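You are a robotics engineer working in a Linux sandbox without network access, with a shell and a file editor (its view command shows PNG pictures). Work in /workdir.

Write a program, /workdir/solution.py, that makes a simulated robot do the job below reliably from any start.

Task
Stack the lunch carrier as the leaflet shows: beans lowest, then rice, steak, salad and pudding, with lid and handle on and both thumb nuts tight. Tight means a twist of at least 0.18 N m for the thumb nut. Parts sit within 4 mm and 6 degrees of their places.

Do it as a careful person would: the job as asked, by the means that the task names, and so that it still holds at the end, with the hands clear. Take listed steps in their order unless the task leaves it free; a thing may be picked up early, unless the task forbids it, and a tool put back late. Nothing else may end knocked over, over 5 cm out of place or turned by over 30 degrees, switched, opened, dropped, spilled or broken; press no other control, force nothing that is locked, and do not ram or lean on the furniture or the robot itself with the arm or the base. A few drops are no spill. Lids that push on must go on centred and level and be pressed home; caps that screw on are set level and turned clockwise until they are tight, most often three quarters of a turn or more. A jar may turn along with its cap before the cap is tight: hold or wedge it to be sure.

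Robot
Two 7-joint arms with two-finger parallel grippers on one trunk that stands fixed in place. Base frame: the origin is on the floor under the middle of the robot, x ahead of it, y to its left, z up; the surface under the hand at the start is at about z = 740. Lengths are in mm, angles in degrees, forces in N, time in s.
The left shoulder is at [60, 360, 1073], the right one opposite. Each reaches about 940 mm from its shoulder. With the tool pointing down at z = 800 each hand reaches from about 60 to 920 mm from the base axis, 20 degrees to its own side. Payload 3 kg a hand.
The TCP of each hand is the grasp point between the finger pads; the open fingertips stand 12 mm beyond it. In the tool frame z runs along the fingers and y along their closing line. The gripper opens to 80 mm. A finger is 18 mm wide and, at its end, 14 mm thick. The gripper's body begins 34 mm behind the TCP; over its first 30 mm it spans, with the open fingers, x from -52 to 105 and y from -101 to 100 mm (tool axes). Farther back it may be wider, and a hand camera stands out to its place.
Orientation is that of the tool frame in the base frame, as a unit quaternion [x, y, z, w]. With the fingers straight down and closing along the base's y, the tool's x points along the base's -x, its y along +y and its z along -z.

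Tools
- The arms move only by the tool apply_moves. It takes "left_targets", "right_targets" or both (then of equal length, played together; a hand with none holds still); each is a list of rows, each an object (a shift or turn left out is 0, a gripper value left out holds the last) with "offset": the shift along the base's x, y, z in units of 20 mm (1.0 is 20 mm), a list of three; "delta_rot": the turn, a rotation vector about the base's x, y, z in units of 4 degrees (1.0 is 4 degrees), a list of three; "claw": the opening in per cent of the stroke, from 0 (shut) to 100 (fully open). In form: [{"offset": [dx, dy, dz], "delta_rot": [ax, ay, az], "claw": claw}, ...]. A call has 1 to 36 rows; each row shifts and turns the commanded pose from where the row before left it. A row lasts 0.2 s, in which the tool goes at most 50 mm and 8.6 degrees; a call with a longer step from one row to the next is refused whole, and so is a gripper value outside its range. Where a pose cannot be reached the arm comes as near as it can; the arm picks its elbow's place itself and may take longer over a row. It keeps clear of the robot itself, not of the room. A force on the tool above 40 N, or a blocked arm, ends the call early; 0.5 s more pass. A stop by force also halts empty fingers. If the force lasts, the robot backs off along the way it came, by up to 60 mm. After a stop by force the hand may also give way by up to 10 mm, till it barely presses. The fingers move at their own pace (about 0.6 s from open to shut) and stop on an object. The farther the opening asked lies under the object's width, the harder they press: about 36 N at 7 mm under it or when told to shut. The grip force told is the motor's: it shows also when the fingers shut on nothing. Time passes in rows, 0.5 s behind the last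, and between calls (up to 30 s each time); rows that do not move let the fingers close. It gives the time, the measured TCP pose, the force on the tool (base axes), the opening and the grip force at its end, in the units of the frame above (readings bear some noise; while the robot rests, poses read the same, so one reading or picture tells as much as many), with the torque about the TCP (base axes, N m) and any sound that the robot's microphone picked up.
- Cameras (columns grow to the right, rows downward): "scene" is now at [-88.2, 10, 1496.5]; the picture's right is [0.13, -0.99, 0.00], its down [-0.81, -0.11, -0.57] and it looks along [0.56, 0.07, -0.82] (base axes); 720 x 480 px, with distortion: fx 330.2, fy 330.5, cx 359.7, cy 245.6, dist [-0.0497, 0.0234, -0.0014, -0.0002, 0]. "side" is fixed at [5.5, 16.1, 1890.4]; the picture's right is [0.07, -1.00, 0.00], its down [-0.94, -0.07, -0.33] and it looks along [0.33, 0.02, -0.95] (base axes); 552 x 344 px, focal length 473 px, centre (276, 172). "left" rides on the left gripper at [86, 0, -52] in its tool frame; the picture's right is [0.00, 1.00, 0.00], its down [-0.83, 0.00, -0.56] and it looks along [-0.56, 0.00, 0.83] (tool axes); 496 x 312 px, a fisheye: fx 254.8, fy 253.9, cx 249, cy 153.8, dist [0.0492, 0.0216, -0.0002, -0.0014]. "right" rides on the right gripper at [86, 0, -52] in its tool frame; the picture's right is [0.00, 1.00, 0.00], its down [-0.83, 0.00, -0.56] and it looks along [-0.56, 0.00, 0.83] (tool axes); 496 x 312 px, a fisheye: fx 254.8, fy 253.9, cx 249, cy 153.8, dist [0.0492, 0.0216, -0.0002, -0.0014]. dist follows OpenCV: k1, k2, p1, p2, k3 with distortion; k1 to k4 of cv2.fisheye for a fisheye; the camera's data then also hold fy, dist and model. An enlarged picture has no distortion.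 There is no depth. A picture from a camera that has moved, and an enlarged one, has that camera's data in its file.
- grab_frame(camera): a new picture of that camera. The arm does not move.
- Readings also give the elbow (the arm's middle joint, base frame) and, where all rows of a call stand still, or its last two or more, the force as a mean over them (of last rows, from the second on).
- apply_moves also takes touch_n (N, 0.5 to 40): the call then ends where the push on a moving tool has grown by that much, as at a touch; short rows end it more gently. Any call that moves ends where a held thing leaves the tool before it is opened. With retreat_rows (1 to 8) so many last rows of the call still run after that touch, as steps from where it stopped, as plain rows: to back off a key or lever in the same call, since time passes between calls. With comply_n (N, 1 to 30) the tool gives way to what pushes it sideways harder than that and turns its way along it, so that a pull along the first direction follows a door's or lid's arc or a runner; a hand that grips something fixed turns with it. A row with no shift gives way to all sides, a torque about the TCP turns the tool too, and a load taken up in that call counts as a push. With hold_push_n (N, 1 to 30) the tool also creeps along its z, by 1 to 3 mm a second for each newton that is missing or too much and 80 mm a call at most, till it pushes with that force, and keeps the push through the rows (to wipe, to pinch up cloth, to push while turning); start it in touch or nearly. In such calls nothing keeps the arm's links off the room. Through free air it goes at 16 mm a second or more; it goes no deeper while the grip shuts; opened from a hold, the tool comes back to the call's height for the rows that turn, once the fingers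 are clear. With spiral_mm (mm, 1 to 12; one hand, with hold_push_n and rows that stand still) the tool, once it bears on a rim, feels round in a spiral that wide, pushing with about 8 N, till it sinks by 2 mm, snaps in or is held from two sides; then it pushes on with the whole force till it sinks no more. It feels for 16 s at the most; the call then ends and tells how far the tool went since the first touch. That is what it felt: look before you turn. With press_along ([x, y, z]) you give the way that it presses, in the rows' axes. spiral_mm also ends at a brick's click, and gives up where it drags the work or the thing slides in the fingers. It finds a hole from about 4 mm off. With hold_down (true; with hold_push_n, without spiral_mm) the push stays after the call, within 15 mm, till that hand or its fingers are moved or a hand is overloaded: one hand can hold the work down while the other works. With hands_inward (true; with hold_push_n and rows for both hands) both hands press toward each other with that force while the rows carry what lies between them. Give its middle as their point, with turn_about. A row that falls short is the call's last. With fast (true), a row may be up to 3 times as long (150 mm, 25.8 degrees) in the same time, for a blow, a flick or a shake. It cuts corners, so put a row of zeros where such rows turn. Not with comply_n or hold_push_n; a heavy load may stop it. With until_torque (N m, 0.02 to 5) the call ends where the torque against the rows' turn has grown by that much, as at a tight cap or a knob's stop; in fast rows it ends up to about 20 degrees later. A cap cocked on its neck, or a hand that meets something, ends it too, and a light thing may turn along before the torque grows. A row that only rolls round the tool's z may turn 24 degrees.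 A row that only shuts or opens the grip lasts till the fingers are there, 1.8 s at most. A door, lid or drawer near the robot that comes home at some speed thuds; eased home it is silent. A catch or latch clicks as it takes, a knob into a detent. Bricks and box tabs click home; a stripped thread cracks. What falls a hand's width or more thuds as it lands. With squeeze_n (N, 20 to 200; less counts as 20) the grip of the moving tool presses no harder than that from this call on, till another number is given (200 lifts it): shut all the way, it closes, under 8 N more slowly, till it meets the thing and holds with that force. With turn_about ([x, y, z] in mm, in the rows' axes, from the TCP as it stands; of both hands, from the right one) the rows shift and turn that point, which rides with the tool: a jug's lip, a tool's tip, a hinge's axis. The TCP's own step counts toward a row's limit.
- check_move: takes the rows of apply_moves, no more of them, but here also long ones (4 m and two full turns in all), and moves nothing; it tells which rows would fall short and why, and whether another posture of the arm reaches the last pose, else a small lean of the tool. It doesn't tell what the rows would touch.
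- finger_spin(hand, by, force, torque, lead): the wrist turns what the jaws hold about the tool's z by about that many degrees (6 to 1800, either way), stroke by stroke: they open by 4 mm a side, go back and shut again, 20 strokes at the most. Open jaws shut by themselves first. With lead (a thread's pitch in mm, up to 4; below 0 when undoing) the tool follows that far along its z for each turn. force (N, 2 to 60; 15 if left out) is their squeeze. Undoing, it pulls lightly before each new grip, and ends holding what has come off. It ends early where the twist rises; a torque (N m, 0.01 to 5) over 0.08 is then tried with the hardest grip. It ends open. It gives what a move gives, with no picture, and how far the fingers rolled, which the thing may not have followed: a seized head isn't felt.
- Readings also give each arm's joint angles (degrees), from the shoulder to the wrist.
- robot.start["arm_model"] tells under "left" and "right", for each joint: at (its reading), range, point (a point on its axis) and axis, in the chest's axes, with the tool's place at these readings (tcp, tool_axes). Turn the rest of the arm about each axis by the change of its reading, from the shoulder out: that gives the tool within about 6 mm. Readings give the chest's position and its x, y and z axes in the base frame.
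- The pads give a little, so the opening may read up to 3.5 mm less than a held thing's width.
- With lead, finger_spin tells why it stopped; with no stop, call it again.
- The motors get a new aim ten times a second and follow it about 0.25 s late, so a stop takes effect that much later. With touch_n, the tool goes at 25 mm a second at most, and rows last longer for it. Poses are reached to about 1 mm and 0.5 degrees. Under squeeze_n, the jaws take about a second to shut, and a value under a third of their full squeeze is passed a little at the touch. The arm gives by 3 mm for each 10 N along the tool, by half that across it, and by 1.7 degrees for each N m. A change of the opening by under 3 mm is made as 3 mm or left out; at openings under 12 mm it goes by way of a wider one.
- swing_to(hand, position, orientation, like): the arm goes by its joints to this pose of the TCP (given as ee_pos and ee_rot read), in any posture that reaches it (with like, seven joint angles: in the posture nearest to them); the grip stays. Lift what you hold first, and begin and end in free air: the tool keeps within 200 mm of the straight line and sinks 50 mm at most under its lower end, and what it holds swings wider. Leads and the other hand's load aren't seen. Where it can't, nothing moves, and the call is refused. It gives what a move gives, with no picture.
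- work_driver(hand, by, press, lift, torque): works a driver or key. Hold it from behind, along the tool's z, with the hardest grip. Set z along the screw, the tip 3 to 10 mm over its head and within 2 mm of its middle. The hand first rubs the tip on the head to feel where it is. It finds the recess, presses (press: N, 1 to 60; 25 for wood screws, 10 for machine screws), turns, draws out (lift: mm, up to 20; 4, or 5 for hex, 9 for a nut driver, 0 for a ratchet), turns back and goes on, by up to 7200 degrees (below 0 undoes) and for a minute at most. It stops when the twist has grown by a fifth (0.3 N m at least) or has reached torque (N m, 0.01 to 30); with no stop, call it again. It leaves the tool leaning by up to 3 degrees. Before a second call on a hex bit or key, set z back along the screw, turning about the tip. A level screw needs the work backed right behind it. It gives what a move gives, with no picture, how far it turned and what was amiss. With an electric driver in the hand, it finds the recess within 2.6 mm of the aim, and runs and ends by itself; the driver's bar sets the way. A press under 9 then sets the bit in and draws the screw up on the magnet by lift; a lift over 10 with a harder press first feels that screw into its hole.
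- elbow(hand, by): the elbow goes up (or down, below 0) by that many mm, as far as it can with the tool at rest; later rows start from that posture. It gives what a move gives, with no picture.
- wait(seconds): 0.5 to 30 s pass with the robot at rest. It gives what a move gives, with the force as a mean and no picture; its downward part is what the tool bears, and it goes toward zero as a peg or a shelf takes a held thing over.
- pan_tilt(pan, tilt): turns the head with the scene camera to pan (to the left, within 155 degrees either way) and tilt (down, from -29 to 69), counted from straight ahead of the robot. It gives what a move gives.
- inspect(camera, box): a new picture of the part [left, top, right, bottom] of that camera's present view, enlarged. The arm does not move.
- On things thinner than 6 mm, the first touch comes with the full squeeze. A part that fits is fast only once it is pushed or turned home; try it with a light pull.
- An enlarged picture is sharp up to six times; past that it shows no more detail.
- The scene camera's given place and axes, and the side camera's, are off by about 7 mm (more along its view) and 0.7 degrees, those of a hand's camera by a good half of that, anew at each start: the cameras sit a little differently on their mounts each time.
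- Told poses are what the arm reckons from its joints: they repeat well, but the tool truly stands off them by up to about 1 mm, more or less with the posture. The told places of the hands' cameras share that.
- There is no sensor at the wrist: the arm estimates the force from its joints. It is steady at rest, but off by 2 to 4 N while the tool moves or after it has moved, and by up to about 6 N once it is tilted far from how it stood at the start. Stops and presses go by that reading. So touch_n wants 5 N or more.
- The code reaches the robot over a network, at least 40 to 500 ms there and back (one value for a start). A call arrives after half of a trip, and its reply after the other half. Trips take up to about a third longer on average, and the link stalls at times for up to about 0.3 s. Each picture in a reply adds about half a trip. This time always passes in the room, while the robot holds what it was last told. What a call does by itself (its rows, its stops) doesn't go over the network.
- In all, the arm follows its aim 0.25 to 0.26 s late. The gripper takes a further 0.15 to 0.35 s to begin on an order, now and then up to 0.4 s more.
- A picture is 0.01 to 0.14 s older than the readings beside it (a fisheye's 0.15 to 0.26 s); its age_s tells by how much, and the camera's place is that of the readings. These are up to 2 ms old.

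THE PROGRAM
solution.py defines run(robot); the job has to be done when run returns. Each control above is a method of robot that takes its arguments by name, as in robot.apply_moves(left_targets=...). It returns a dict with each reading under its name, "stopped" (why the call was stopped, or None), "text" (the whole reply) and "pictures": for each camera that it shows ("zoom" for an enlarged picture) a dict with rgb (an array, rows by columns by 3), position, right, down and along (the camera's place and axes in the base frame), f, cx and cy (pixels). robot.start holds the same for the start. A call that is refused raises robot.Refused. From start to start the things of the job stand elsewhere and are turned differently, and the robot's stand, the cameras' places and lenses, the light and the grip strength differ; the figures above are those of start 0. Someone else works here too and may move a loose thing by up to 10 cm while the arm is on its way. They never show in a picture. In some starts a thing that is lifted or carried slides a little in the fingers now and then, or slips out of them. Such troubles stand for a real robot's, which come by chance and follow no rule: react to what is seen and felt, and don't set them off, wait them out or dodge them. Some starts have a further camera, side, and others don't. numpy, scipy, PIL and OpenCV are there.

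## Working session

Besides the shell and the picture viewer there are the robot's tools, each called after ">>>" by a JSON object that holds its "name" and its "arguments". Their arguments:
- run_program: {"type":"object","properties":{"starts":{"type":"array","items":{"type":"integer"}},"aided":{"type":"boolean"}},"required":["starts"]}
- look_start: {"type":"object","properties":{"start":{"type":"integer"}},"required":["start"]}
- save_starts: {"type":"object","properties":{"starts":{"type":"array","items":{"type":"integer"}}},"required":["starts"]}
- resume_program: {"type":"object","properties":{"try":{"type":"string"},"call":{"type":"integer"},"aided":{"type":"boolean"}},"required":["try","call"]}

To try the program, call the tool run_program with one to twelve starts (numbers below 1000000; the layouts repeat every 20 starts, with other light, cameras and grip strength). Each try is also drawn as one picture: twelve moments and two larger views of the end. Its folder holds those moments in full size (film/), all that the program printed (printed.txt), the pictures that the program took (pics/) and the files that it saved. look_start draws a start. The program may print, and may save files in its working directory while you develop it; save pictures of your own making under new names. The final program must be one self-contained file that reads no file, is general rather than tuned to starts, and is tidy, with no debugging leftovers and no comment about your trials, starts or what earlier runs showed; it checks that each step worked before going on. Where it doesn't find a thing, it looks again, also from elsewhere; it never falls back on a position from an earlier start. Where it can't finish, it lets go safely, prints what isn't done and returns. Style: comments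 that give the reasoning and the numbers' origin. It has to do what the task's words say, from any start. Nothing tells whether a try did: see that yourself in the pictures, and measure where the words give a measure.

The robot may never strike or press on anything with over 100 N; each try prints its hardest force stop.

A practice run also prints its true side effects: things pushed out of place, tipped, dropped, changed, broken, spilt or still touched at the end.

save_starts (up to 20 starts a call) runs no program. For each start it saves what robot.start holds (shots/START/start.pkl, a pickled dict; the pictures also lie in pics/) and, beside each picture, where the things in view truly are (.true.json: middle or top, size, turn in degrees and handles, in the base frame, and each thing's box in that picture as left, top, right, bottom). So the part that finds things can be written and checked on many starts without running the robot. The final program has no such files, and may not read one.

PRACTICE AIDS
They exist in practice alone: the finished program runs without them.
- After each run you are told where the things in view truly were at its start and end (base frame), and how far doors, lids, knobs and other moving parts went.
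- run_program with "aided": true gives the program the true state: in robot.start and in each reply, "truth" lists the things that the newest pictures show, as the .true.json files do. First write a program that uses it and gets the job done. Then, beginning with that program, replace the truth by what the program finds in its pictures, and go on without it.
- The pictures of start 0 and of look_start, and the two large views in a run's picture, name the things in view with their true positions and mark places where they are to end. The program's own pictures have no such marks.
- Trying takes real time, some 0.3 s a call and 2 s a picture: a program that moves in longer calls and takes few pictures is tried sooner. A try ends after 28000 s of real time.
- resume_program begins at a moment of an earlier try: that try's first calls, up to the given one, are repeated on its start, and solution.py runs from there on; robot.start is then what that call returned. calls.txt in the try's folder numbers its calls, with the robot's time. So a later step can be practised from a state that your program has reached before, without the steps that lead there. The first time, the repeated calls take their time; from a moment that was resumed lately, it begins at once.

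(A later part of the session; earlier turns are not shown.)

```bash
cd /workdir; cat src/d_arm.py src/e_scene.py
```

```text
# --------------------------------------------------------------------------------------------
# The arms
# --------------------------------------------------------------------------------------------

# Link lengths, read off arm_model: upper arm, the elbow's jog off both axes, forearm, the
# wrist's offset from the tool's axis, and from there to the TCP.
UPPER, JOG, FORE, WRIST, HAND = 316.0, 82.5, 384.0, 88.0, 207.0
# From shoulder to wrist: 5 degrees short of the elbow's stop, and 10 mm short of full stretch.
SPAN = (242.0, 710.0)
# The told place of a hand's camera in the tool's frame.
LENS = rigid((86.4, 0, -51.9), (0, -34.2, 0)) @ rigid(turn=(0, 0, 90))
# Balls (x, y, z, radius) in the tool's frame that cover the gripper, its camera and the wrist.
HAND_BALLS = np.array(
    [(0, y, -66, 32) for y in range(-72, 73, 24)] + [(0, y, -48, 14) for y in (-88, 88)]
    + [(85, 0, -56, 22), (55, 0, -70, 24), (-30, 0, -60, 22), (-64, 0, -125, 24)]
    + [(0, 0, z, 47) for z in range(-130, -271, -35)], float)
# Balls (back from the wrist, toward the robot's middle, radius) that cover the forearm.
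FOREARM_BALLS = np.array([(0, 0, 55), (0, 70, 55), (70, 75, 45), (140, 55, 50), (200, 10, 60),
                          (260, 0, 62), (320, 0, 62)], float)


class Setback(Exception):
    """A step went wrong, in a way that a new look and a new try may mend."""


class Slip(Setback):
    """The held part has left the fingers."""


class Link:
    """The robot's controls, with its newest readings."""

    def __init__(self, robot):
        self.robot, self.readings = robot, dict(robot.start)

    def call(self, control, **arguments):
        try:
            reply = getattr(self.robot, control)(**arguments)
        except self.robot.Refused as refusal:
            raise Setback(f"{control} was refused: {refusal}") from refusal
        self.readings.update(reply)
        return reply

    def zoom(self, camera, box):
        return self.call("inspect", camera=camera, box=[int(b) for b in box])["pictures"]["zoom"]


def gap(points, obstacles):
    """How far points lie outside the nearest of the obstacles, each a (shape, pose); 0 inside."""
    least = np.full(np.shape(points)[:-1], np.inf)
    for shape, pose in obstacles:
        local = apply(inverse(pose), points)
        for low, high, is_round in shape.bulk:
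            outside = np.maximum(np.maximum(low - local, local - high), 0)
            if is_round:
                radial = np.linalg.norm(local[..., :2] - (low + high)[:2] / 2, axis=-1)
                outside[..., 0], outside[..., 1] = np.maximum(radial - high[1], 0), 0
            least = np.minimum(least, np.linalg.norm(outside, axis=-1))
    return least


def tightness(margin, ample):
    """0 where a margin is ample, rising to 1 as it runs out, and inf beyond."""
    return np.where(margin < 0, np.inf, np.clip(1 - margin / ample, 0, 1) ** 2)


def hand_height(poses):
    """The height of the gripper's lowest point, fingers apart."""
    return (placed(poses, HAND_BALLS[:, :3])[..., 2] - HAND_BALLS[:, 3]).min(-1)


class Arm:
    """One arm, always kept in the upright plane through its shoulder and its hand.

    Left to itself the elbow drifts, as the hand turns, into postures that sweep the forearm
    over the table. So the arm travels by swings to known postures, and rows serve only for
    upright lines and short shifts, which keep the posture.
    """

    def __init__(self, link, name):
        self.link, self.name = link, name
        self.side = 1 if name == "left" else -1
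        model = link.readings["arm_model"][name]
        self.shoulder = np.add(link.readings["chest position"], model["point"][0])
        self.ranges = np.array(model["range"])
        self.fisheye = link.robot.start["pictures"][name]
        self.mount = np.eye(4)    # the camera's true pose, in the frame of its told one
        self.trim = np.eye(4)     # the tool's pose by the last picture, in that of its told one
        self.held = None          # the pose of the held part in the tool's frame
        self.load = None          # the (thing, grip) that it holds, or held last

    def read(self, what):
        return self.link.readings[f"{self.name}_{what}"]

    @property
    def told(self):
        return rigid(self.read("ee_pos"), Rotation.from_quat(self.read("ee_rot")).as_rotvec(degrees=True))

    @property
    def pose(self):
        return self.told @ self.trim

    # ---- Postures ----

    def posture(self, poses):
        """For tool poses: the joint angles, the wrist's place and the forearm's direction."""
        flange = poses[..., :3, 3] - HAND * poses[..., :3, 2] - self.shoulder
        out = unit(flange * (1, 1, 0))
        pitch = np.arctan2(dot(poses[..., :3, 2], out), -poses[..., 2, 2])
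        ahead = dot(flange, out) - WRIST * np.cos(pitch)
        above = flange[..., 2] - WRIST * np.sin(pitch)
        span, upper, fore = np.hypot(ahead, above), math.hypot(UPPER, JOG), math.hypot(FORE, JOG)

        def corner(side, opposite):
            return np.arccos(np.clip((side ** 2 + span ** 2 - opposite ** 2) / (2 * side * span), -1, 1))

        rise = np.arctan2(above, ahead)
        upper_rise = rise + corner(upper, fore) + math.atan2(JOG, UPPER)
        fore_rise = rise - corner(fore, upper) - math.atan2(JOG, FORE)
        heading = np.arctan2(out[..., 1], out[..., 0])
        onward = np.cos(pitch)[..., None] * out + np.sin(pitch)[..., None] * UP
        roll = self.side * np.arctan2(dot(poses[..., :3, 0], np.cross(UP, out)), dot(poses[..., :3, 0], onward)) - np.pi
        joints = np.degrees(np.stack(
            [-self.side * heading, np.pi / 2 - upper_rise, 0 * span, upper_rise - fore_rise,
             0 * span, fore_rise + np.pi / 2 - pitch, roll], -1))
        middle = self.ranges.mean(1)
        wrist = self.shoulder + ahead[..., None] * out + above[..., None] * UP
        forearm = np.cos(fore_rise)[..., None] * out + np.sin(fore_rise)[..., None] * UP
        return middle + wrap(joints - middle), wrist, forearm

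    def within_reach(self, pose):
        """The pose, moved toward or away from the shoulder as far as the arm's span demands."""
        off = self.posture(pose)[1] - self.shoulder
        ahead = math.hypot(*off[:2])
        least, most = (math.sqrt(max(s ** 2 - off[2] ** 2, 0)) for s in (SPAN[0] + 3, SPAN[1] - 3))
        # With the wrist under 170 mm ahead of the shoulder, the hand would meet the upper arm.
        return shifted(pose, (np.clip(ahead, max(least, 170), most) - ahead) * unit(off * (1, 1, 0)))

    def strain(self, poses, obstacles, opening=None):
        """What speaks against each tool pose: 0 if nothing, up to 1 for each tight spot, or inf.

        obstacles are (shape, pose). The fingers count only if their opening is given.
        """
        joints, wrist, forearm = self.posture(poses)
        span = np.linalg.norm(wrist - self.shoulder, axis=-1)
        slack = np.minimum(joints - self.ranges[:, 0], self.ranges[:, 1] - joints).min(-1)
        balls = HAND_BALLS if opening is None else np.vstack([HAND_BALLS] + [
            [(0, y * (opening / 2 + 7), 2, 9), (0, y * (opening / 2 + 12), -20, 13)] for y in (1, -1)])
        inward = -self.side * unit(np.cross(UP, (wrist - self.shoulder)))
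        centres = np.concatenate([placed(poses, balls[:, :3]), wrist[:, None]
                                  - FOREARM_BALLS[:, :1] * forearm[:, None]
                                  + FOREARM_BALLS[:, 1:2] * inward[:, None]], 1)
        room = (gap(centres, obstacles) - np.append(balls[:, 3], FOREARM_BALLS[:, 2])).min(1)
        # The robot itself keeps a hand about 250 mm from the other arm's shoulder.
        across = np.linalg.norm(poses[:, :2, 3] - self.shoulder[:2] * (1, -1), axis=-1)
        # The hand may lean out of the arm's plane by 30 degrees, which the elbow makes up for.
        sideways = np.abs(dot(poses[:, :3, 2], inward))
        return (tightness(room, 30) + tightness(slack - 3, 20) + tightness(span - SPAN[0], 40)
                + tightness(SPAN[1] - span, 50) + tightness(across - 250, 120) + tightness(0.55 - sideways, 0.4))

    # ---- Moves ----

    def command(self, control, may_stop=False, **arguments):
        stopped = self.link.call(control, **arguments)["stopped"]
        if self.held is not None and (self.read("grip_width") < 2 or "left the tool" in (stopped or "")):
            thing = self.load[0]
            thing.pose, self.held = self.pose @ self.held, None
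            raise Slip(f"the {thing.name} slipped out of the fingers")
        if stopped and not may_stop:
            raise Setback(f"the {self.name} arm was stopped: {stopped}")
        return bool(stopped)

    def rows(self, rows, may_stop=False, **options):
        """Play rows, in calls of 36 at the most. Returns whether they were stopped."""
        return any(self.command("apply_moves", may_stop, **{f"{self.name}_targets": rows[k:k + 36]}, **options)
                   for k in range(0, len(rows), 36))

    def glide(self, target, step=30.0, touch=None, bend=False):
        """Go straight to a pose, step mm a row; with bend, keep within reach on the way.

        With touch (N) the move ends where it meets something, and returns whether it did.
        """
        start = self.pose
        shift, turn = step_between(start, target)
        count = math.ceil(max(np.linalg.norm(shift) / step, np.linalg.norm(turn) / 6, 1))
        way = [rigid(start[:3, 3] + t * shift, t * turn) @ shifted(start, -start[:3, 3])
               for t in np.arange(1, count + 1) / count]
        way = [start] + [self.within_reach(pose) if bend else pose for pose in way]
        steps = [step_between(a, b) for a, b in zip(way, way[1:])]
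        # The last row stands still, so that a fisheye's late picture shows the hand at rest.
        rows = [dict(offset=(s / 20).tolist(), delta_rot=(t / 4).tolist()) for s, t in steps] + [{}]
        return self.rows(rows, True, touch_n=touch) if touch else self.rows(rows)

    def rise(self, z):
        if self.pose[2, 3] < z - 5:
            self.glide(raised(self.pose, z), bend=True)

    def arc(self, start, end, count):
        """The poses along a swing, in so many steps: heading, reach, height, roll and lean change evenly."""
        def plumb(pose):
            """The pose with the tool upright and the wrist's roll unchanged, that roll, and the lean."""
            joints = self.posture(pose)[0]
            level = pointing_down(*pose[:3, 3], self.side * (joints[6] + 180 - joints[0]))
            return -self.side * joints[0], self.side * joints[6], step_between(np.eye(4), inverse(level) @ pose)[1]

        def polar(pose):
            out = pose[:3, 3] - self.shoulder
            heading, roll, lean = plumb(pose)
            return np.array([math.degrees(math.atan2(out[1], out[0])), math.hypot(*out[:2]), pose[2, 3],
                             heading + roll + 180, *lean])

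        return np.array([pointing_down(*apply(upright(*self.shoulder[:2], z, heading), (reach, 0, 0)), yaw)
                         @ rigid(turn=lean)
                         for heading, reach, z, yaw, *lean in np.linspace(polar(start), polar(end), count + 1)])

    def swing(self, target):
        """Swing to a pose, in free air. Between such postures the tool stays upright."""
        target = self.within_reach(target)
        near, far = (math.hypot(*(pose[:3, 3] - self.shoulder)[:2]) for pose in (self.pose, target))
        # A swing sags as the elbow opens or the hand leans; in legs of 150 mm and 25 degrees that is under 10 mm.
        legs = max(abs(far - near) / 150, abs(lean_of(target) - lean_of(self.pose)) / 25, 1)
        for leg in self.arc(self.pose, target, math.ceil(legs))[1:]:
            self.swing_straight(self.within_reach(leg))

    def swing_straight(self, pose):
        self.command("swing_to", hand=self.name, position=pose[:3, 3].tolist(),
                     orientation=Rotation.from_matrix(pose[:3, :3]).as_quat().tolist(),
                     like=self.posture(pose)[0].tolist())

    def around(self, heading, reach, z, roll=180):
        """A pose at a reach from the shoulder, heading degrees out to this arm's own side."""
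        place = apply(upright(*self.shoulder[:2], z, self.side * heading), (reach, 0, 0))
        return pointing_down(*place, self.side * (heading + roll))

    def claw(self, opening):
        """Set the fingers' opening, in mm of their 80 mm stroke."""
        self.rows([{"claw": opening / 0.8}])

    def roll(self, angle, step):
        """Rows that turn the tool about its own z, by step degrees a row at the most."""
        count = math.ceil(abs(angle) / step)
        return [{"delta_rot": (self.told[:3, 2] * angle / count / 4).tolist()}] * count

    # ---- Pictures ----

    def view(self, box):
        picture = self.link.zoom(self.name, box)
        # The camera's told pose follows the tool more truly than the told TCP does.
        tool = camera_pose(picture) @ inverse(LENS)
        self.trim = inverse(self.told) @ tool
        return View(picture, self.mount, tool, self.read("grip_width"))

    def pixels(self, points):
        """Where points lie in the fisheye's own picture."""
        seen = apply(inverse(self.pose @ LENS @ self.mount), points)
        angle = np.minimum(np.arctan2(np.hypot(*seen[:, :2].T), seen[:, 2]), 1.3)
        lens = self.fisheye
        radius = angle * np.polyval([*lens["dist"][::-1], 1], angle ** 2)
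        return unit(seen[:, :2]) * radius[:, None] * (lens["f"], lens["fy"]) + (lens["cx"], lens["cy"])

    def look(self, points, margin):
        """An enlarged picture of the points, with a margin (mm) round them."""
        pixels = self.pixels(np.vstack([points + margin * k * axis for axis in np.eye(3)[:2] for k in (1, -1)]))
        size = np.array(self.fisheye["rgb"].shape[1::-1])
        low, high = np.clip([pixels.min(0), pixels.max(0)], 0, size)
        # Boxes under 110 px are enlarged over 4.5 times, which only blurs the edges.
        half = np.maximum(high - low, 110) / 2
        middle = np.clip((low + high) / 2, half, size - half)
        return self.view([*(middle - half), *(middle + half)])

    def outline(self, shape, pose):
        """The points of a shape's edges, in the base frame."""
        eye = apply(inverse(pose) @ self.pose, LENS[:3, 3])
        return apply(pose, np.vstack([edge.points for edge in shape.edges(eye)]))


# --------------------------------------------------------------------------------------------
# What stands where
# --------------------------------------------------------------------------------------------

TABLE = 740.0    # about; the hands' cameras measure it
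HIGH = 330.0     # travel height of the TCP over the table: a held pan clears rods and leaflet by 25
ROUGH = (2.5, 1.5, 1.0, 0.6, 0.6)    # mm within which a fit seeks its edges, round by round
FINE = (1.0, 0.6, 0.5)


class Thing:
    """Something on the table. pose is where it was last; known says whether it is still there."""

    def __init__(self, name, shape, seat=None):
        self.name, self.shape = name, shape
        self.seat = seat    # height of its underside in the finished carrier
        self.pose, self.known = None, False


def parts():
    """The parts in the leaflet's order. Pans nest 4 mm deep, so they follow every 38 mm."""
    pans = [("bean pan", (0.40, 0.20, -0.55), (1.13, 0.10, -1.00)),       # red
            ("rice pan", (0.00, -0.05, 0.65), (-0.40, -0.68, -0.70)),     # blue
            ("steak pan", (0.40, 0.24, -0.29), (0.18, 0.90, -0.25)),      # yellow
            ("salad pan", (-0.10, 0.70, 0.25), (-0.65, 0.43, -0.80)),     # green
            ("pudding pan", (0.59, 0.77, -0.33), (-0.02, -0.04, 0.20))]   # white
    return ([Thing(name, Pan(food, wall), 7 + 38 * k) for k, (name, food, wall) in enumerate(pans)]
            + [Thing("lid", Lid(), 195), Thing("handle", Handle(), 219)]
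            + [Thing(f"{which} thumb nut", Nut(), 225) for which in ("first", "second")])


class Scene:
    """The arms and the things on the table, and the ways of finding those."""

    def __init__(self, robot):
        self.link = Link(robot)
        self.arms = [Arm(self.link, name) for name in ("left", "right")]
        self.table = TABLE
        self.stack, self.leaflet = Thing("frame", Stack()), Thing("leaflet", Leaflet())
        self.loose = parts()
        self.free_rods = [ROD, -ROD]
        self.ground = np.zeros((0, 2), np.float32)    # places where things stood: surely table
        self.bias = np.zeros(3)    # by how much the scene camera's places are off
        self.working = None        # the arm that is over the table

    def things(self):
        return [self.stack, *self.loose, self.leaflet]

    def obstacles(self, but=None):
        return [(t.shape, t.pose) for t in self.things() if t.known and t is not but]

    def tall_things(self, but=None):
        return [(t.shape, t.pose) for t in (self.stack, self.leaflet) if t.known and t is not but]

    def inland(self, points):
        """How far points lie inside the area that is surely table; below 0 outside it."""
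        outline = cv2.convexHull(self.ground)
        return np.array([cv2.pointPolygonTest(outline, (float(x), float(y)), True) for x, y, _ in points])

    def stands(self, thing):
        """Whether a thing stands upright on the table."""
        return tilt_of(thing.pose) < 3 and thing.pose[2, 3] < self.table + 3

    # ---- Getting about ----

    def by_turns(self):
        """Both arms, first the one that is over the table."""
        return self.arms[::-1] if self.working is self.arms[1] else self.arms

    def park(self, arm):
        arm.rise(self.table + HIGH)
        arm.swing(arm.around(55, 400, self.table + 480))

    def travel(self, arm, pose):
        """Bring the hand high over a pose, with the other arm out of the way."""
        if self.working is not arm:
            self.park(self.arms[arm is self.arms[0]])
            self.working = arm
        arm.rise(self.table + HIGH)
        arm.swing(raised(pose, self.table + HIGH))

    # ---- Finding things ----

    def top_view(self):
        """The table by the scene camera. Arms raised straight ahead hide the least of it."""
        for arm in self.by_turns():
            arm.rise(self.table + HIGH)
            arm.swing(arm.around(0, 380, self.table + 560))
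        self.working = None
        self.link.call("pan_tilt", pan=0, tilt=52)
        boxes = [(x, y, x + 210, y + 140) for x in (45, 255, 465) for y in (100, 240)]
        views = [View(self.link.zoom("scene", box)) for box in boxes]
        for view in views:
            view.pose = shifted(view.pose, self.bias)
        return TopView(views, self.table)

    def survey(self):
        """Find all that stands upright on the table. What isn't seen may merely be hidden."""
        view = self.top_view()
        found = [(score, thing, pose) for thing in self.things()
                 for score, pose in view.find(thing.shape) if score > 0.45]
        found += [(0.0, thing, thing.pose) for thing in self.things() if thing.known]
        for thing in self.things():
            thing.known = False
        for score, thing, pose in sorted(found, key=lambda f: -f[0]):
            if not thing.known and all(apart(pose, place) > shape.core + thing.shape.core
                                       for shape, place in self.obstacles()):
                # The frame looks the same half a turn on, but its rods must keep their names.
                if thing is self.stack and thing.pose is not None and dot(pose[:3, 0], thing.pose[:3, 0]) < 0:
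                    pose = turned(pose, 180)
                thing.pose, thing.known = pose, True
        self.ground = np.float32([*self.ground, *(pose[:2, 3] for _, pose in self.obstacles(self.leaflet))])
        trace("surveyed", None, scene=self)
        return view

    def locate(self, arm, shape, guess, doubt, sigma=(5, 5, 1, 0.3, 0.3, 5)):
        """Fit a shape, up to doubt mm from a guess, in a picture by the hand's camera."""
        views = [arm.look(arm.outline(shape, guess), doubt)]
        turns = np.linspace(-0.3, 0.3, 11) * doubt if len(shape.yaws) > 1 else [0]
        guess = scan(shape, views, turns_of(guess, turns), max(1.0, doubt / 20), doubt)[0][1]
        return Fit(shape, views, guess, sigma, ROUGH, pivot=rigid(guess[:3, 3]))

    def calibrate(self, arm):
        """Find how a hand's camera really sits, from views of the frame and of its own fingers.

        Turning the hand shows the camera's offset from the tool's axis, the rods' length shows
        its tilt, and the fingers its height.
        """
        stack, views = self.stack, []
        arm.claw(80)
        fingers = Fingers(arm.read("grip_width"))
        for roll in (-75, 0, 75):
            over = pointing_down(*stack.pose[:2, 3], self.table + HIGH, 0)
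            joints = arm.posture(over)[0]
            self.travel(arm, turned(over, arm.side * (roll - 45 - joints[6])))
            arm.glide(arm.within_reach(raised(arm.pose, self.table + TIP + 50)))
            views.append(arm.look(np.vstack([arm.outline(stack.shape, stack.pose), arm.outline(fingers, arm.pose)]), 25))
        # First the fingers alone, in the tool's frame: they give the camera's place to a millimetre.
        for view in views:
            view.pose = LENS
        seen = Fit(fingers, views, scan(fingers, views, [np.eye(4)], 0.9, 13, 13)[0][1], (3, 3, 3, 0, 0, 0), FINE)
        mount, sights = inverse(seen.pose @ LENS) @ LENS, []
        for view in views:
            view.pose = view.told @ mount
            guess = scan(stack.shape, [view], turns_of(stack.pose, range(-8, 9, 2)), 1.5, 45)[0][1]
            sights.append((view, Fit(stack.shape, [view], guess, (8, 8, 5, 1, 1, 4), ROUGH).pose))
        start = raised(upright(*np.mean([pose[:3, 3] for _, pose in sights], 0), yaw_of(sights[1][1])), self.table)

        def cameras(x):
            return [inverse(view.told @ rigid(x[:3], x[3:6])) for view, _ in sights]

        def frame_seen(x):
            return [camera @ start @ rigid(x[6:9], (0, 0, x[9])) for camera in cameras(x)]

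        def all_seen(x):
            return frame_seen(x) + [inverse(LENS @ rigid(x[:3], x[3:6]))] * len(sights)

        x, sigma = np.zeros(10), np.array([5, 5, 5, 0.5, 0.5, 0.5, 20, 20, 2, 5])
        x[:3] = mount[:3, 3]
        probes = ([Probes(stack.shape, view, pose).search(0.8) for view, pose in sights]
                  + [Probes(fingers, view, view.tool).search(0.8) for view in views])
        for _ in range(6):
            x = adjust(probes, all_seen, x, sigma)
        for reach in ROUGH[1:]:
            arm.mount, stack.pose = rigid(x[:3], x[3:6]), start @ rigid(x[6:9], (0, 0, x[9]))
            for view, _ in sights:
                view.pose = view.told @ arm.mount
            probes = ([Probes(stack.shape, view, stack.pose).search(reach) for view, _ in sights]
                      + [Probes(fingers, view, view.tool).search(reach) for view, _ in sights])
            x = adjust(probes, all_seen, x, sigma)
        shares = [float(p.hits().mean()) if len(p.points) else 0.0 for p in probes]
        trace("calibrated", arm, x=x, shares=shares, probes=probes)
        if min(shares) < 0.6:
            raise Setback("the views of the frame don't agree")
        self.table = stack.pose[2, 3]
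```

```bash
cd /workdir; cat src/f_plan.py dev/trace.py dev/sum.sh dev/ed.py dev/rv.py dev/p0.py
```

```text
# --------------------------------------------------------------------------------------------
# Choosing hands, grips and ways
# --------------------------------------------------------------------------------------------

LOW = 60.0       # a part is lifted so far to pass over the others, which are 44 mm tall at most

# goal is the part's pose in the frame's own frame.
Plan = collections.namedtuple("Plan", "strain arm grip goal")


class Planner:
    def __init__(self, scene):
        self.scene = scene

    def picking(self, arm, thing, grip):
        """The strain of taking a thing by a grip, with the way down to it."""
        tool = thing.pose @ grip.pose
        own = gap(placed(tool, HAND_BALLS[:, :3]), [(thing.shape, thing.pose)]) - HAND_BALLS[:, 3]
        if lean_of(tool) > 35 or hand_height(tool) < self.scene.table + 3 or own.min() < 0:
            return np.inf
        near = tool @ rigid((0, 0, -45))
        way = [tool] + [arm.within_reach(shifted(near, z * UP)) for z in (0, 55, 125)]
        return arm.strain(np.array(way), self.scene.obstacles(thing), grip.opening).max() + lean_of(tool) / 20

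    def goals(self, part, grip, rods):
        """The poses that the part may take on the frame."""
        if not isinstance(part.shape, Nut):
            return [upright(0, 0, part.seat, yaw) for yaw in (0, 180)]
        # The jaws close across the rods' line, clear of the handle's posts.
        return [upright(x, 0, part.seat, yaw - yaw_of(grip.pose)) for x in rods for yaw in (0, 180)]

    def threading(self, arm, part, grip, goal, frames, obstacles):
        """The strain of threading a part, for each of many poses of the frame."""
        way = [raised(goal, z) @ grip.pose for z in np.linspace(part.seat, TIP + 20, 4)]
        if isinstance(part.shape, Nut):
            way += [pointing_down(*goal[:2, 3], way[0][2, 3], yaw_of(way[0]) + a) for a in (-60, 60)]
        return np.max([arm.strain(frames @ tool, obstacles) for tool in way], 0)

    def plan(self, part):
        """The easiest way to bring a part straight onto the frame; its arm is None if there is none."""
        scene, best = self.scene, Plan(np.inf, None, None, None)
        for arm, grip in itertools.product(scene.arms, part.shape.grips):
            pick = self.picking(arm, part, grip) + 0.05 * (arm is not scene.working)
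            for goal in self.goals(part, grip, scene.free_rods) if pick < best.strain else []:
                first, last = (arm.posture(pose @ grip.pose)[0][6] for pose in (part.pose, scene.stack.pose @ goal))
                strain = pick + abs(last - first) / 2000 + self.threading(
                    arm, part, grip, goal, scene.stack.pose[None], scene.tall_things())[0]
                if strain < best.strain:
                    best = Plan(strain, arm, grip, goal)
        return best

    def threading_at_best(self, arms, part, rods, frames, obstacles):
        """The least strain with which one of the arms threads a part, for many poses of the frame."""
        grips = part.shape.grips[:3] if isinstance(part.shape, Nut) else part.shape.grips
        return np.min([self.threading(arm, part, grip, goal, frames, obstacles)
                       for arm in arms for grip in grips for goal in self.goals(part, grip, rods)], 0)

    def prospect(self, thing, places):
        """The strain still to come, if the thing is put at each of these places."""
        scene, tall = self.scene, self.scene.tall_things(thing)
        if thing is scene.stack:
            pan, lid, handle, nut = scene.loose[0], *scene.loose[-4:-1]
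            jobs = [(pan, []), (lid, []), (handle, []), (nut, [ROD]), (nut, [-ROD])]
            return np.max([self.threading_at_best(scene.arms, *job, places, tall) for job in jobs], 0)
        places = np.array([upright(*p[:2, 3], scene.table, yaw_of(p)) for p in places])
        grips = [grip for grip in thing.shape.grips if lean_of(grip.pose) < 1][:4]
        return np.min([arm.strain(places @ grip.pose, tall) + onward for arm in scene.arms for onward in
                       self.threading_at_best([arm], thing, scene.free_rods, scene.stack.pose[None], tall)
                       for grip in grips], 0)

    # ---- Moving a thing on the table ----

    def stance(self, shape, held):
        """The tool pose that sets a held part on the table as upright as the hand's bulk allows.

        The part's middle is then over the origin, and the fingers lean toward x.
        """
        up, back = held[:3, 2], -UP
        full = math.degrees(math.acos(np.clip(dot(up, back), -1, 1)))
        # A part that is quite upside down is turned over with the camera going up.
        axis = unit(np.cross(back, up if full < 150 else (1, 0, 0)))
        for lean in np.arange(min(full, 100), -5, -5):
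            tool = pointing_down(0, 0, 0, 0) @ rigid(turn=-lean * axis)
            tool = turned(tool, -math.degrees(math.atan2(tool[1, 2], tool[0, 2])))
            hull = apply(tool @ held, shape.hull)
            tool = shifted(tool, (*-hull[:, :2].mean(0), self.scene.table - hull[:, 2].min()))
            if hand_height(tool) > self.scene.table + 4:
                break
        return tool

    def spot(self, arm, thing, held, opening):
        """Where to set a held thing down: (cost, tool pose). Near, roomy and easy to go on from."""
        scene, stance = self.scene, self.stance(thing.shape, held)
        others = scene.obstacles(thing)
        # A part that is let go at a tilt falls flat, and needs room for that.
        room = 6 + min(tilt_of(stance @ held), 60)
        spots = (grid(25, 600, 700, 0).reshape(-1, 3) + (600, 0, scene.table + 5))
        spots = spots[(scene.inland(spots) > 0) & (gap(spots, others) > thing.shape.core + room)]
        spots = spots[np.argsort(np.linalg.norm(spots - thing.pose[:3, 3], axis=1))][:240]
        headings = np.degrees(np.arctan2(*(spots - arm.shoulder)[:, 1::-1].T))
        tools = np.array([upright(x, y, 0, heading + a) @ stance for (x, y, _), heading in zip(spots, headings)
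                          for a in range(0, 360, 30)]).reshape(-1, 4, 4)
        cost = (tightness(gap(placed(tools @ held, thing.shape.hull), others).min(1) - room, 50)
                + np.linalg.norm((tools @ held - thing.pose)[:, :2, 3], axis=1) / 400)
        for more in (lambda t: arm.strain(t, others, opening), lambda t: 2 * self.prospect(thing, t @ held)):
            tools, cost = tools[np.isfinite(cost)], cost[np.isfinite(cost)]
            if not len(tools):
                return np.inf, None
            cost = cost + more(tools)
        return cost.min(), tools[cost.argmin()]

    def hold(self, thing):
        """The arm and the grip with which a thing is best moved to a spot, and set upright there."""
        options = []
        for arm, grip in itertools.product(self.scene.arms, thing.shape.holds):
            strain = self.picking(arm, thing, grip)
            if strain < np.inf:
                held = inverse(grip.pose)
                options.append((strain + (tilt_of(self.stance(thing.shape, held) @ held) / 22) ** 2, arm, grip))
        best = np.inf, None, None
        for arm in self.scene.arms:
            for cost, _, grip in sorted((o for o in options if o[1] is arm), key=lambda o: o[0])[:3]:
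                if cost < best[0]:
                    cost += self.spot(arm, thing, inverse(grip.pose), grip.opening)[0]
                    best = min(best, (cost, arm, grip), key=lambda o: o[0])
        trace("hold", best[1], part=thing, cost=best[0], grip=best[2])
        if best[1] is None:
            raise Setback(f"neither hand can move the {thing.name}")
        return best[1:]

    # ---- Carrying ----

    def passable(self, arm, thing, way):
        """Whether the arm and the part in its hand get past everything on this way."""
        others = self.scene.obstacles(thing)
        return (np.isfinite(arm.strain(way[1:], others)).all()
                and gap(placed(way[1:] @ arm.held, thing.shape.hull), self.scene.tall_things(thing)).min() > 18)

    def exposure(self, arm, thing, way):
        """From 0 to 1 for each tool pose: how near to other things the held part would fall."""
        shadow = placed(way @ arm.held, thing.shape.hull) * (1, 1, 0) + (self.scene.table + 3) * UP
        near = np.clip(1 - gap(shadow, self.scene.obstacles(thing)).min(1) / 60, 0, 1)
        return np.where(self.scene.inland((way @ arm.held)[:, :3, 3]) < -30, 1.0, near)

    def foot(self, arm, thing, target):
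        """Where the held part rises on its way to a high pose, or None if right here.

        A careful carrier keeps it low as long as may be, and lifts it over bare table.
        """
        def length(way):
            return np.linalg.norm(np.diff((way @ arm.held)[:, :2, 3], axis=0), axis=1).sum()

        def risk(low, high):
            return (length(low) * (0.2 + self.exposure(arm, thing, low).mean())
                    + 600 * self.exposure(arm, thing, low[-1:])[0]
                    + 2 * length(high) * (0.5 + self.exposure(arm, thing, high).mean()))

        here = arm.pose
        best = risk(here[None], arm.arc(here, target, 10)), None
        for distance, angle in itertools.product((110, 145, 185, 230, 280), range(0, 360, 20)):
            foot = raised(shifted(target, upright(0, 0, 0, angle)[:3, 0] * distance), here[2, 3])
            low = arm.arc(here, foot, 14)
            up = np.array([arm.within_reach(raised(foot, z)) for z in np.linspace(foot[2, 3], target[2, 3], 5)])
            cost = risk(low, arm.arc(foot, target, 6))
            if cost < best[0] and self.passable(arm, thing, np.vstack([low, up])):
                best = cost, foot
        return best[1]


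# ---- development only ----
import pickle, time, traceback
TRUTH={}; NPIC=[0]; CALLS=[0]; NOW=[0]; LOGF=[]
def log(*a):
    if not LOGF: LOGF.append(open('trace.txt','w'))
    print(*a,file=LOGF[0],flush=True)
_call=Link.call
def _c(self,control,**a):
    r=_call(self,control,**a); CALLS[0]+=1; NOW[0]=r.get('t',NOW[0])
    if r.get('truth'):
        TRUTH['now']=r['truth']
    x=[l for l in r['text'].split('\n') if l.startswith('heard') or 'short' in l or 'leant' in l or 'reach' in l]
    if x or (r.get('stopped') and 'touch_n' not in a and 'until_torque' not in a): log('   !',CALLS[0],f't{NOW[0]:.1f}',control,(r.get('stopped') or '')[:70],[l[:150] for l in x])
    return r
Link.call=_c
_fit=Fit.__init__
def _f(self,shape,views,guess,sigma,reaches,screens=(),pivot=None):
    _fit(self,shape,views,guess,sigma,reaches,screens,pivot); self.args=(shape,views,guess,sigma,reaches,screens)
Fit.__init__=_f
def R(v,n=1): return np.round(np.asarray(v,float),n).tolist()
def pack(v): return dict(rgb=cv2.imencode('.png',v.rgb.astype(np.uint8))[1],told=v.told,pose=v.pose,tool=v.tool,opening=v.opening,f=v.f,centre=v.centre)
def keyof(name): return {'frame':'carrier frame','lid':'carrier lid','handle':'carrying handle'}.get(name,'thumb nut' if 'nut' in name else name)
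def err(name,pose):
    T=[t for t in TRUTH.get('now',[]) if t['name']==keyof(name)]
    if not T or pose is None: return ''
    t=min(T,key=lambda t:np.linalg.norm(np.array(t['centre'])-pose[:3,3]))
    c=apply(pose,(0,0,t['size'][2]/2))
    return f"err {R(c-t['centre'])} {round(wrap(yaw_of(pose)-t['yaw'],180),1) if 'nut' not in name else ''} tilt {tilt_of(pose):.1f}/{t['tilt']}"
def shape_rec(sh):
    if isinstance(sh,Stack): return ('Stack',[(shape_rec(a),b) for a,b in sh.layers])
    return (type(sh).__name__,{a:b for a,b in vars(sh).items() if a in('places','low','food','wall')})
def trace(what,arm,**k):
    head=f"{CALLS[0]} t{NOW[0]:.1f} {what} {arm.name[0] if arm else ''}"; rec=dict(what=what,call=CALLS[0])
    if 'fit' in k:
        f=k.pop('fit'); t=k.pop('thing'); sh,views,*rest=f.args
        rec.update(name=t.name,shape=shape_rec(sh),views=[pack(v) for v in views],guess=rest[0],pose=f.pose,truth=TRUTH.get('now'),share=f.share())
        head+=f" {t.name} share {f.share():.2f} hole {f.share('hole','tip'):.2f} {err(t.name,f.pose) if what!='rod' else ''}"
    if what=='calibrated':
        rec.update(views=[pack(p.view) for p in k.pop('probes')[:3]],x=k['x'],truth=TRUTH.get('now'))
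    if what=='held': rec['before']=k.pop('before')
    if what=='rods': head+=' '+err('frame',k.pop('pose'))
    if what=='plan':
        p=k.pop('plan'); head+=f" {k.pop('part').name} strain {p.strain:.2f}"+(f" lean {lean_of(p.grip.pose):.0f}" if p.arm else '')
    if what=='hold':
        t=k.pop('part'); g=k.pop('grip'); head+=f" {t.name}"+(f" lean {lean_of(t.pose@g.pose):.0f} width {g.width}" if g else '')
    if what.startswith('setback'):
        j=k.pop('job')
        if k.pop('slip') and TRUTH:
            a=j.scene.working; p=a.load[0]
            j.scene.link.call('wait',seconds=2); j.scene.link.call('grab_frame',camera='scene')
            head+=f" at {R(p.pose[:3,3],0)} stack {R(j.scene.stack.pose[:2,3],0)} LANDED "+str([(t['centre'],t['tilt'],t['yaw']) for t in TRUTH['now'] if t['name']==keyof(p.name)])
    if what=='checkpoint':
        j=k.pop('job'); pickle.dump(state_of(j),open(f'state{CALLS[0]}.pkl','wb'))
    if what=='surveyed':
        head+=' unknown '+str([t.name for t in k.pop('scene').things() if not t.known])
    if what in('stroke','twist','lowered','touch'): head+=f" F {arm.read('force')} T {arm.read('wrist_torque')[2]} w {arm.read('grip_width')} g {arm.read('grip_force')} z {arm.pose[2,3]:.1f} yaw {yaw_of(arm.pose):.0f}"
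    if what in('along','nut') and TRUTH:
        f=[t for t in TRUTH['now'] if t['name']=='carrier frame']; h=[t for t in TRUTH['now'] if t['name']=='carrying handle']
        if f and h: head+=f" | frame {f[0]['yaw']} tilt {f[0]['tilt']} handle {h[0]['tilt']} nuts {[(wrap(t['yaw']-f[0]['yaw']),t['foot_top_z'][0]) for t in TRUTH['now'] if t['name']=='thumb nut' and t['centre'][2]>900]}"
    log(head,' '.join(f'{a} {b if isinstance(b,str) else R(b,2)}' for a,b in k.items()))
    if 'views' in rec:
        NPIC[0]+=1; pickle.dump(rec,open(f'rec{NPIC[0]:03d}.pkl','wb'))
STATE=None
def state_of(job):
    j=job.scene; names={id(p.shape):p.name for p in ALLPARTS}
    return dict(call=CALLS[0],table=j.table,bias=j.bias,free=j.free_rods,working=j.working.name if j.working else None,ground=j.ground,
        poses={t.name:t.pose for t in j.things()},layers=[(names[id(a)],b) for a,b in j.stack.shape.layers[1:]],
        nuts=[(n.name,p.arm.name,tuple(p.grip),p.goal) for n,p in job.nuts],
        mounts=[a.mount for a in j.arms],readings={k:v for k,v in j.link.readings.items() if k not in('pictures','text','truth')},
        fisheye={a.name:{k:(v if k!='rgb' else v.shape) for k,v in a.fisheye.items()} for a in j.arms})
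ALLPARTS=[]
_parts=parts
def parts():
    ALLPARTS[:]=_parts(); return list(ALLPARTS)
def restore(job):
    S=STATE; j=job.scene; by={t.name:t for t in j.things()}
    j.table,j.bias,j.free_rods=S['table'],S['bias'],S['free']
    j.working=next((a for a in j.arms if a.name==S['working']),None)
    for n,p in S['poses'].items(): by[n].pose=p; by[n].known=p is not None
    j.ground=S.get('ground',np.float32([(300,-500),(300,500),(750,500),(750,-500)]))
    j.stack.shape=Stack(j.stack.shape.layers+[(by[n].shape,b) for n,b in S['layers']])
    j.loose=[p for p in j.loose if p.name in S['poses']]
    job.nuts=[(by[n],Plan(0,j.arms[a=='right'],Grip(*g),goal)) for n,a,g,goal in S.get('nuts',[])]
    for a,m in zip(j.arms,S['mounts']): a.mount=m
    CALLS[0]=S['call']
class Resumed:
    def __init__(s,robot):
        s.r=robot; s.start=dict(STATE['readings']); s.start.update(robot.start)
        s.start['pictures']={n:dict(f,rgb=np.zeros(f['rgb'],np.uint8)) for n,f in STATE['fisheye'].items()}
    def __getattr__(s,k): return getattr(s.r,k)
_run=run
import builtins
def print(*a,**k):
    if 'file' in k or not str(a[0]).startswith('Setback'): builtins.print(*a,**k)
def run(robot):
    if STATE: robot=Resumed(robot); Job.prepare=restore
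    try: _run(robot)
    except Exception as e:
        log(traceback.format_exc()); builtins.print('CRASH',repr(e)[:150])
#!/bin/sh
# summary of the newest run (or run number $1)
cd /workdir; n=${1:-$(ls runs | sort | tail -1 | cut -c1-3)}
for d in runs/${n}_*; do echo "== $d $(tail -1 $d/printed.txt | cut -c1-80)"; grep -E "setback|hold |spot |Error|File|unknown \['|found|search|  ! " $d/trace.txt | grep -v "left the tool" | cut -c1-${W:-210}; done
class F:
    def __init__(s,p): s.p='/workdir/'+p; s.s=open(s.p).read()
    def rep(s,a,b):
        assert s.s.count(a)>=1,('missing',a); s.s=s.s.replace(a,b,1); return s
    def span(s,a,z,b):
        i=s.s.index(a); j=s.s.index(z,i) if z else len(s.s); s.s=s.s[:i]+b+s.s[j:]; return s
    def save(s): open(s.p,'w').write(s.s)
import sys,pickle,glob,os; sys.path.insert(0,'/workdir')
for f in sorted(glob.glob('/workdir/src/*.py')): exec(open(f).read())
src=open('/workdir/dev/geo.py').read(); exec(src[src.index('def draw'):src.index('def bead')])
def unpack(d):
    p=dict(rgb=d['rgb'] if d['rgb'].ndim==3 else cv2.imdecode(d['rgb'],1),position=d['told'][:3,3],right=d['told'][:3,0],down=d['told'][:3,1],along=d['told'][:3,2],f=d['f'],cx=d['centre'][0]+.5,cy=d['centre'][1]+.5)
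    v=View(p,np.eye(4),d['tool'],d['opening']); v.pose=d['pose']; return v
def recs(run):
    for f in sorted(glob.glob(f'/workdir/runs/{run}/rec*.pkl')):
        r=pickle.load(open(f,'rb')); r['file']=f; yield r
def shape_of(r):
    n,k=r['shape'] if isinstance(r,dict) else r
    if n=='Stack': return Stack([(shape_of(a),b) for a,b in k])
    return globals()[n](**k)
def show(rs,path='/workdir/pics/m.png',cols=4,size=380,crop=True):
    ims=[]
    for r in rs:
        for d in r['views']:
            v=unpack(d); ims.append(draw(v,[Probes(shape_of(r),v,r['pose']).search(.6)],crop=crop)); cv2.putText(ims[-1],str(r['call']),(5,40),0,1.2,(0,0,255),2)
    sheet(ims,path,cols,size)
if __name__=='__main__':
    C=[int(a) for a in sys.argv[2:]]; show([r for r in recs(sys.argv[1]) if r['call'] in C and 'shape' in r],crop=not os.environ.get('FULL'))
import sys,pickle,time,glob; sys.path.insert(0,'/workdir')
for f in sorted(glob.glob('/workdir/src/*.py')): exec(open(f).read())
def trace(*a,**k): pass
from lay import layout
class Rb: pass
def job_for(k):
    r=Rb(); r.start=pickle.load(open(f'shots/{k}/start.pkl','rb')); j=Job(r); L=layout(k); s=j.scene
    for t in s.things():
        key={'frame':'carrier frame','lid':'carrier lid','handle':'carrying handle','leaflet':'carrier leaflet'}.get(t.name,'thumb nut' if 'nut' in t.name else t.name)
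        u=next((u for u in L if u['name']==key),None)
        if u is None: continue
        L.remove(u); t.pose=upright(*u['centre'][:2],740,u['yaw']); t.known=True
        if t.name=='leaflet': t.pose=t.pose@upright(0,-96.5,0,90)
    s.ground=np.float32([p[:2,3] for _,p in s.obstacles(s.leaflet)])
    return j
def put(arm,pose):
    arm.link.readings[arm.name+'_ee_pos']=pose[:3,3]; arm.link.readings[arm.name+'_ee_rot']=Rotation.from_matrix(pose[:3,:3]).as_quat()
def move(j,t,out):
    P=j.planner; t0=time.time()
    try: arm,g=P.hold(t)
    except Setback as e: out.append('[NO MOVE]'); return False
    c,tool=P.spot(arm,t,inverse(g.pose),g.opening); new=tool@inverse(g.pose)
    out.append(f"[move {t.name[:5]} {arm.name[0]} lean{lean_of(t.pose@g.pose):.0f} {t.pose[:2,3].round()}->{new[:2,3].round()} {yaw_of(t.pose):.0f}->{yaw_of(new):.0f} tilt {tilt_of(new):.0f} c{c:.1f} {time.time()-t0:.0f}s]"); t.pose=upright(*new[:2,3],740,yaw_of(new)); return True
if __name__=='__main__':
  for k in [int(a) for a in sys.argv[1:]] or range(20):
    j=job_for(k); s=j.scene; P=j.planner; out=[]; t0=time.time()
    pr=P.prospect(s.stack,s.stack.pose[None])[0]; out.append(f'frame {pr:.2f}')
    if pr>1.2: move(j,s.stack,out)
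    for part in list(s.loose):
        p=P.plan(part)
        if p.arm is None and move(j,part,out): p=P.plan(part)
        o=f"{part.name[:3]} {p.arm.name[0] if p.arm else '-'}{p.strain:.1f}"
        if p.arm:
            a=p.arm; put(a,a.within_reach(shifted(part.pose@p.grip.pose,60*UP))); a.held=inverse(p.grip.pose)
            tg=s.stack.pose@raised(p.goal,TIP+22)@p.grip.pose; f=P.foot(a,part,tg); f2=a.pose if f is None else f
            o+=f"/{'h' if f is None else ''}{apart(f2,tg):.0f}/{P.exposure(a,part,f2[None])[0]:.1f}"
        out.append(o); s.loose.remove(part); s.working=p.arm
        if 'nut' in part.name and p.arm: s.free_rods.remove(round(p.goal[0,3]))
        s.stack.shape=Stack(s.stack.shape.layers+[(part.shape,p.goal[:3,3] if p.arm else part.seat*UP)])
    print(f'{k:2d}',*out,round(time.time()-t0,1),flush=True)
```

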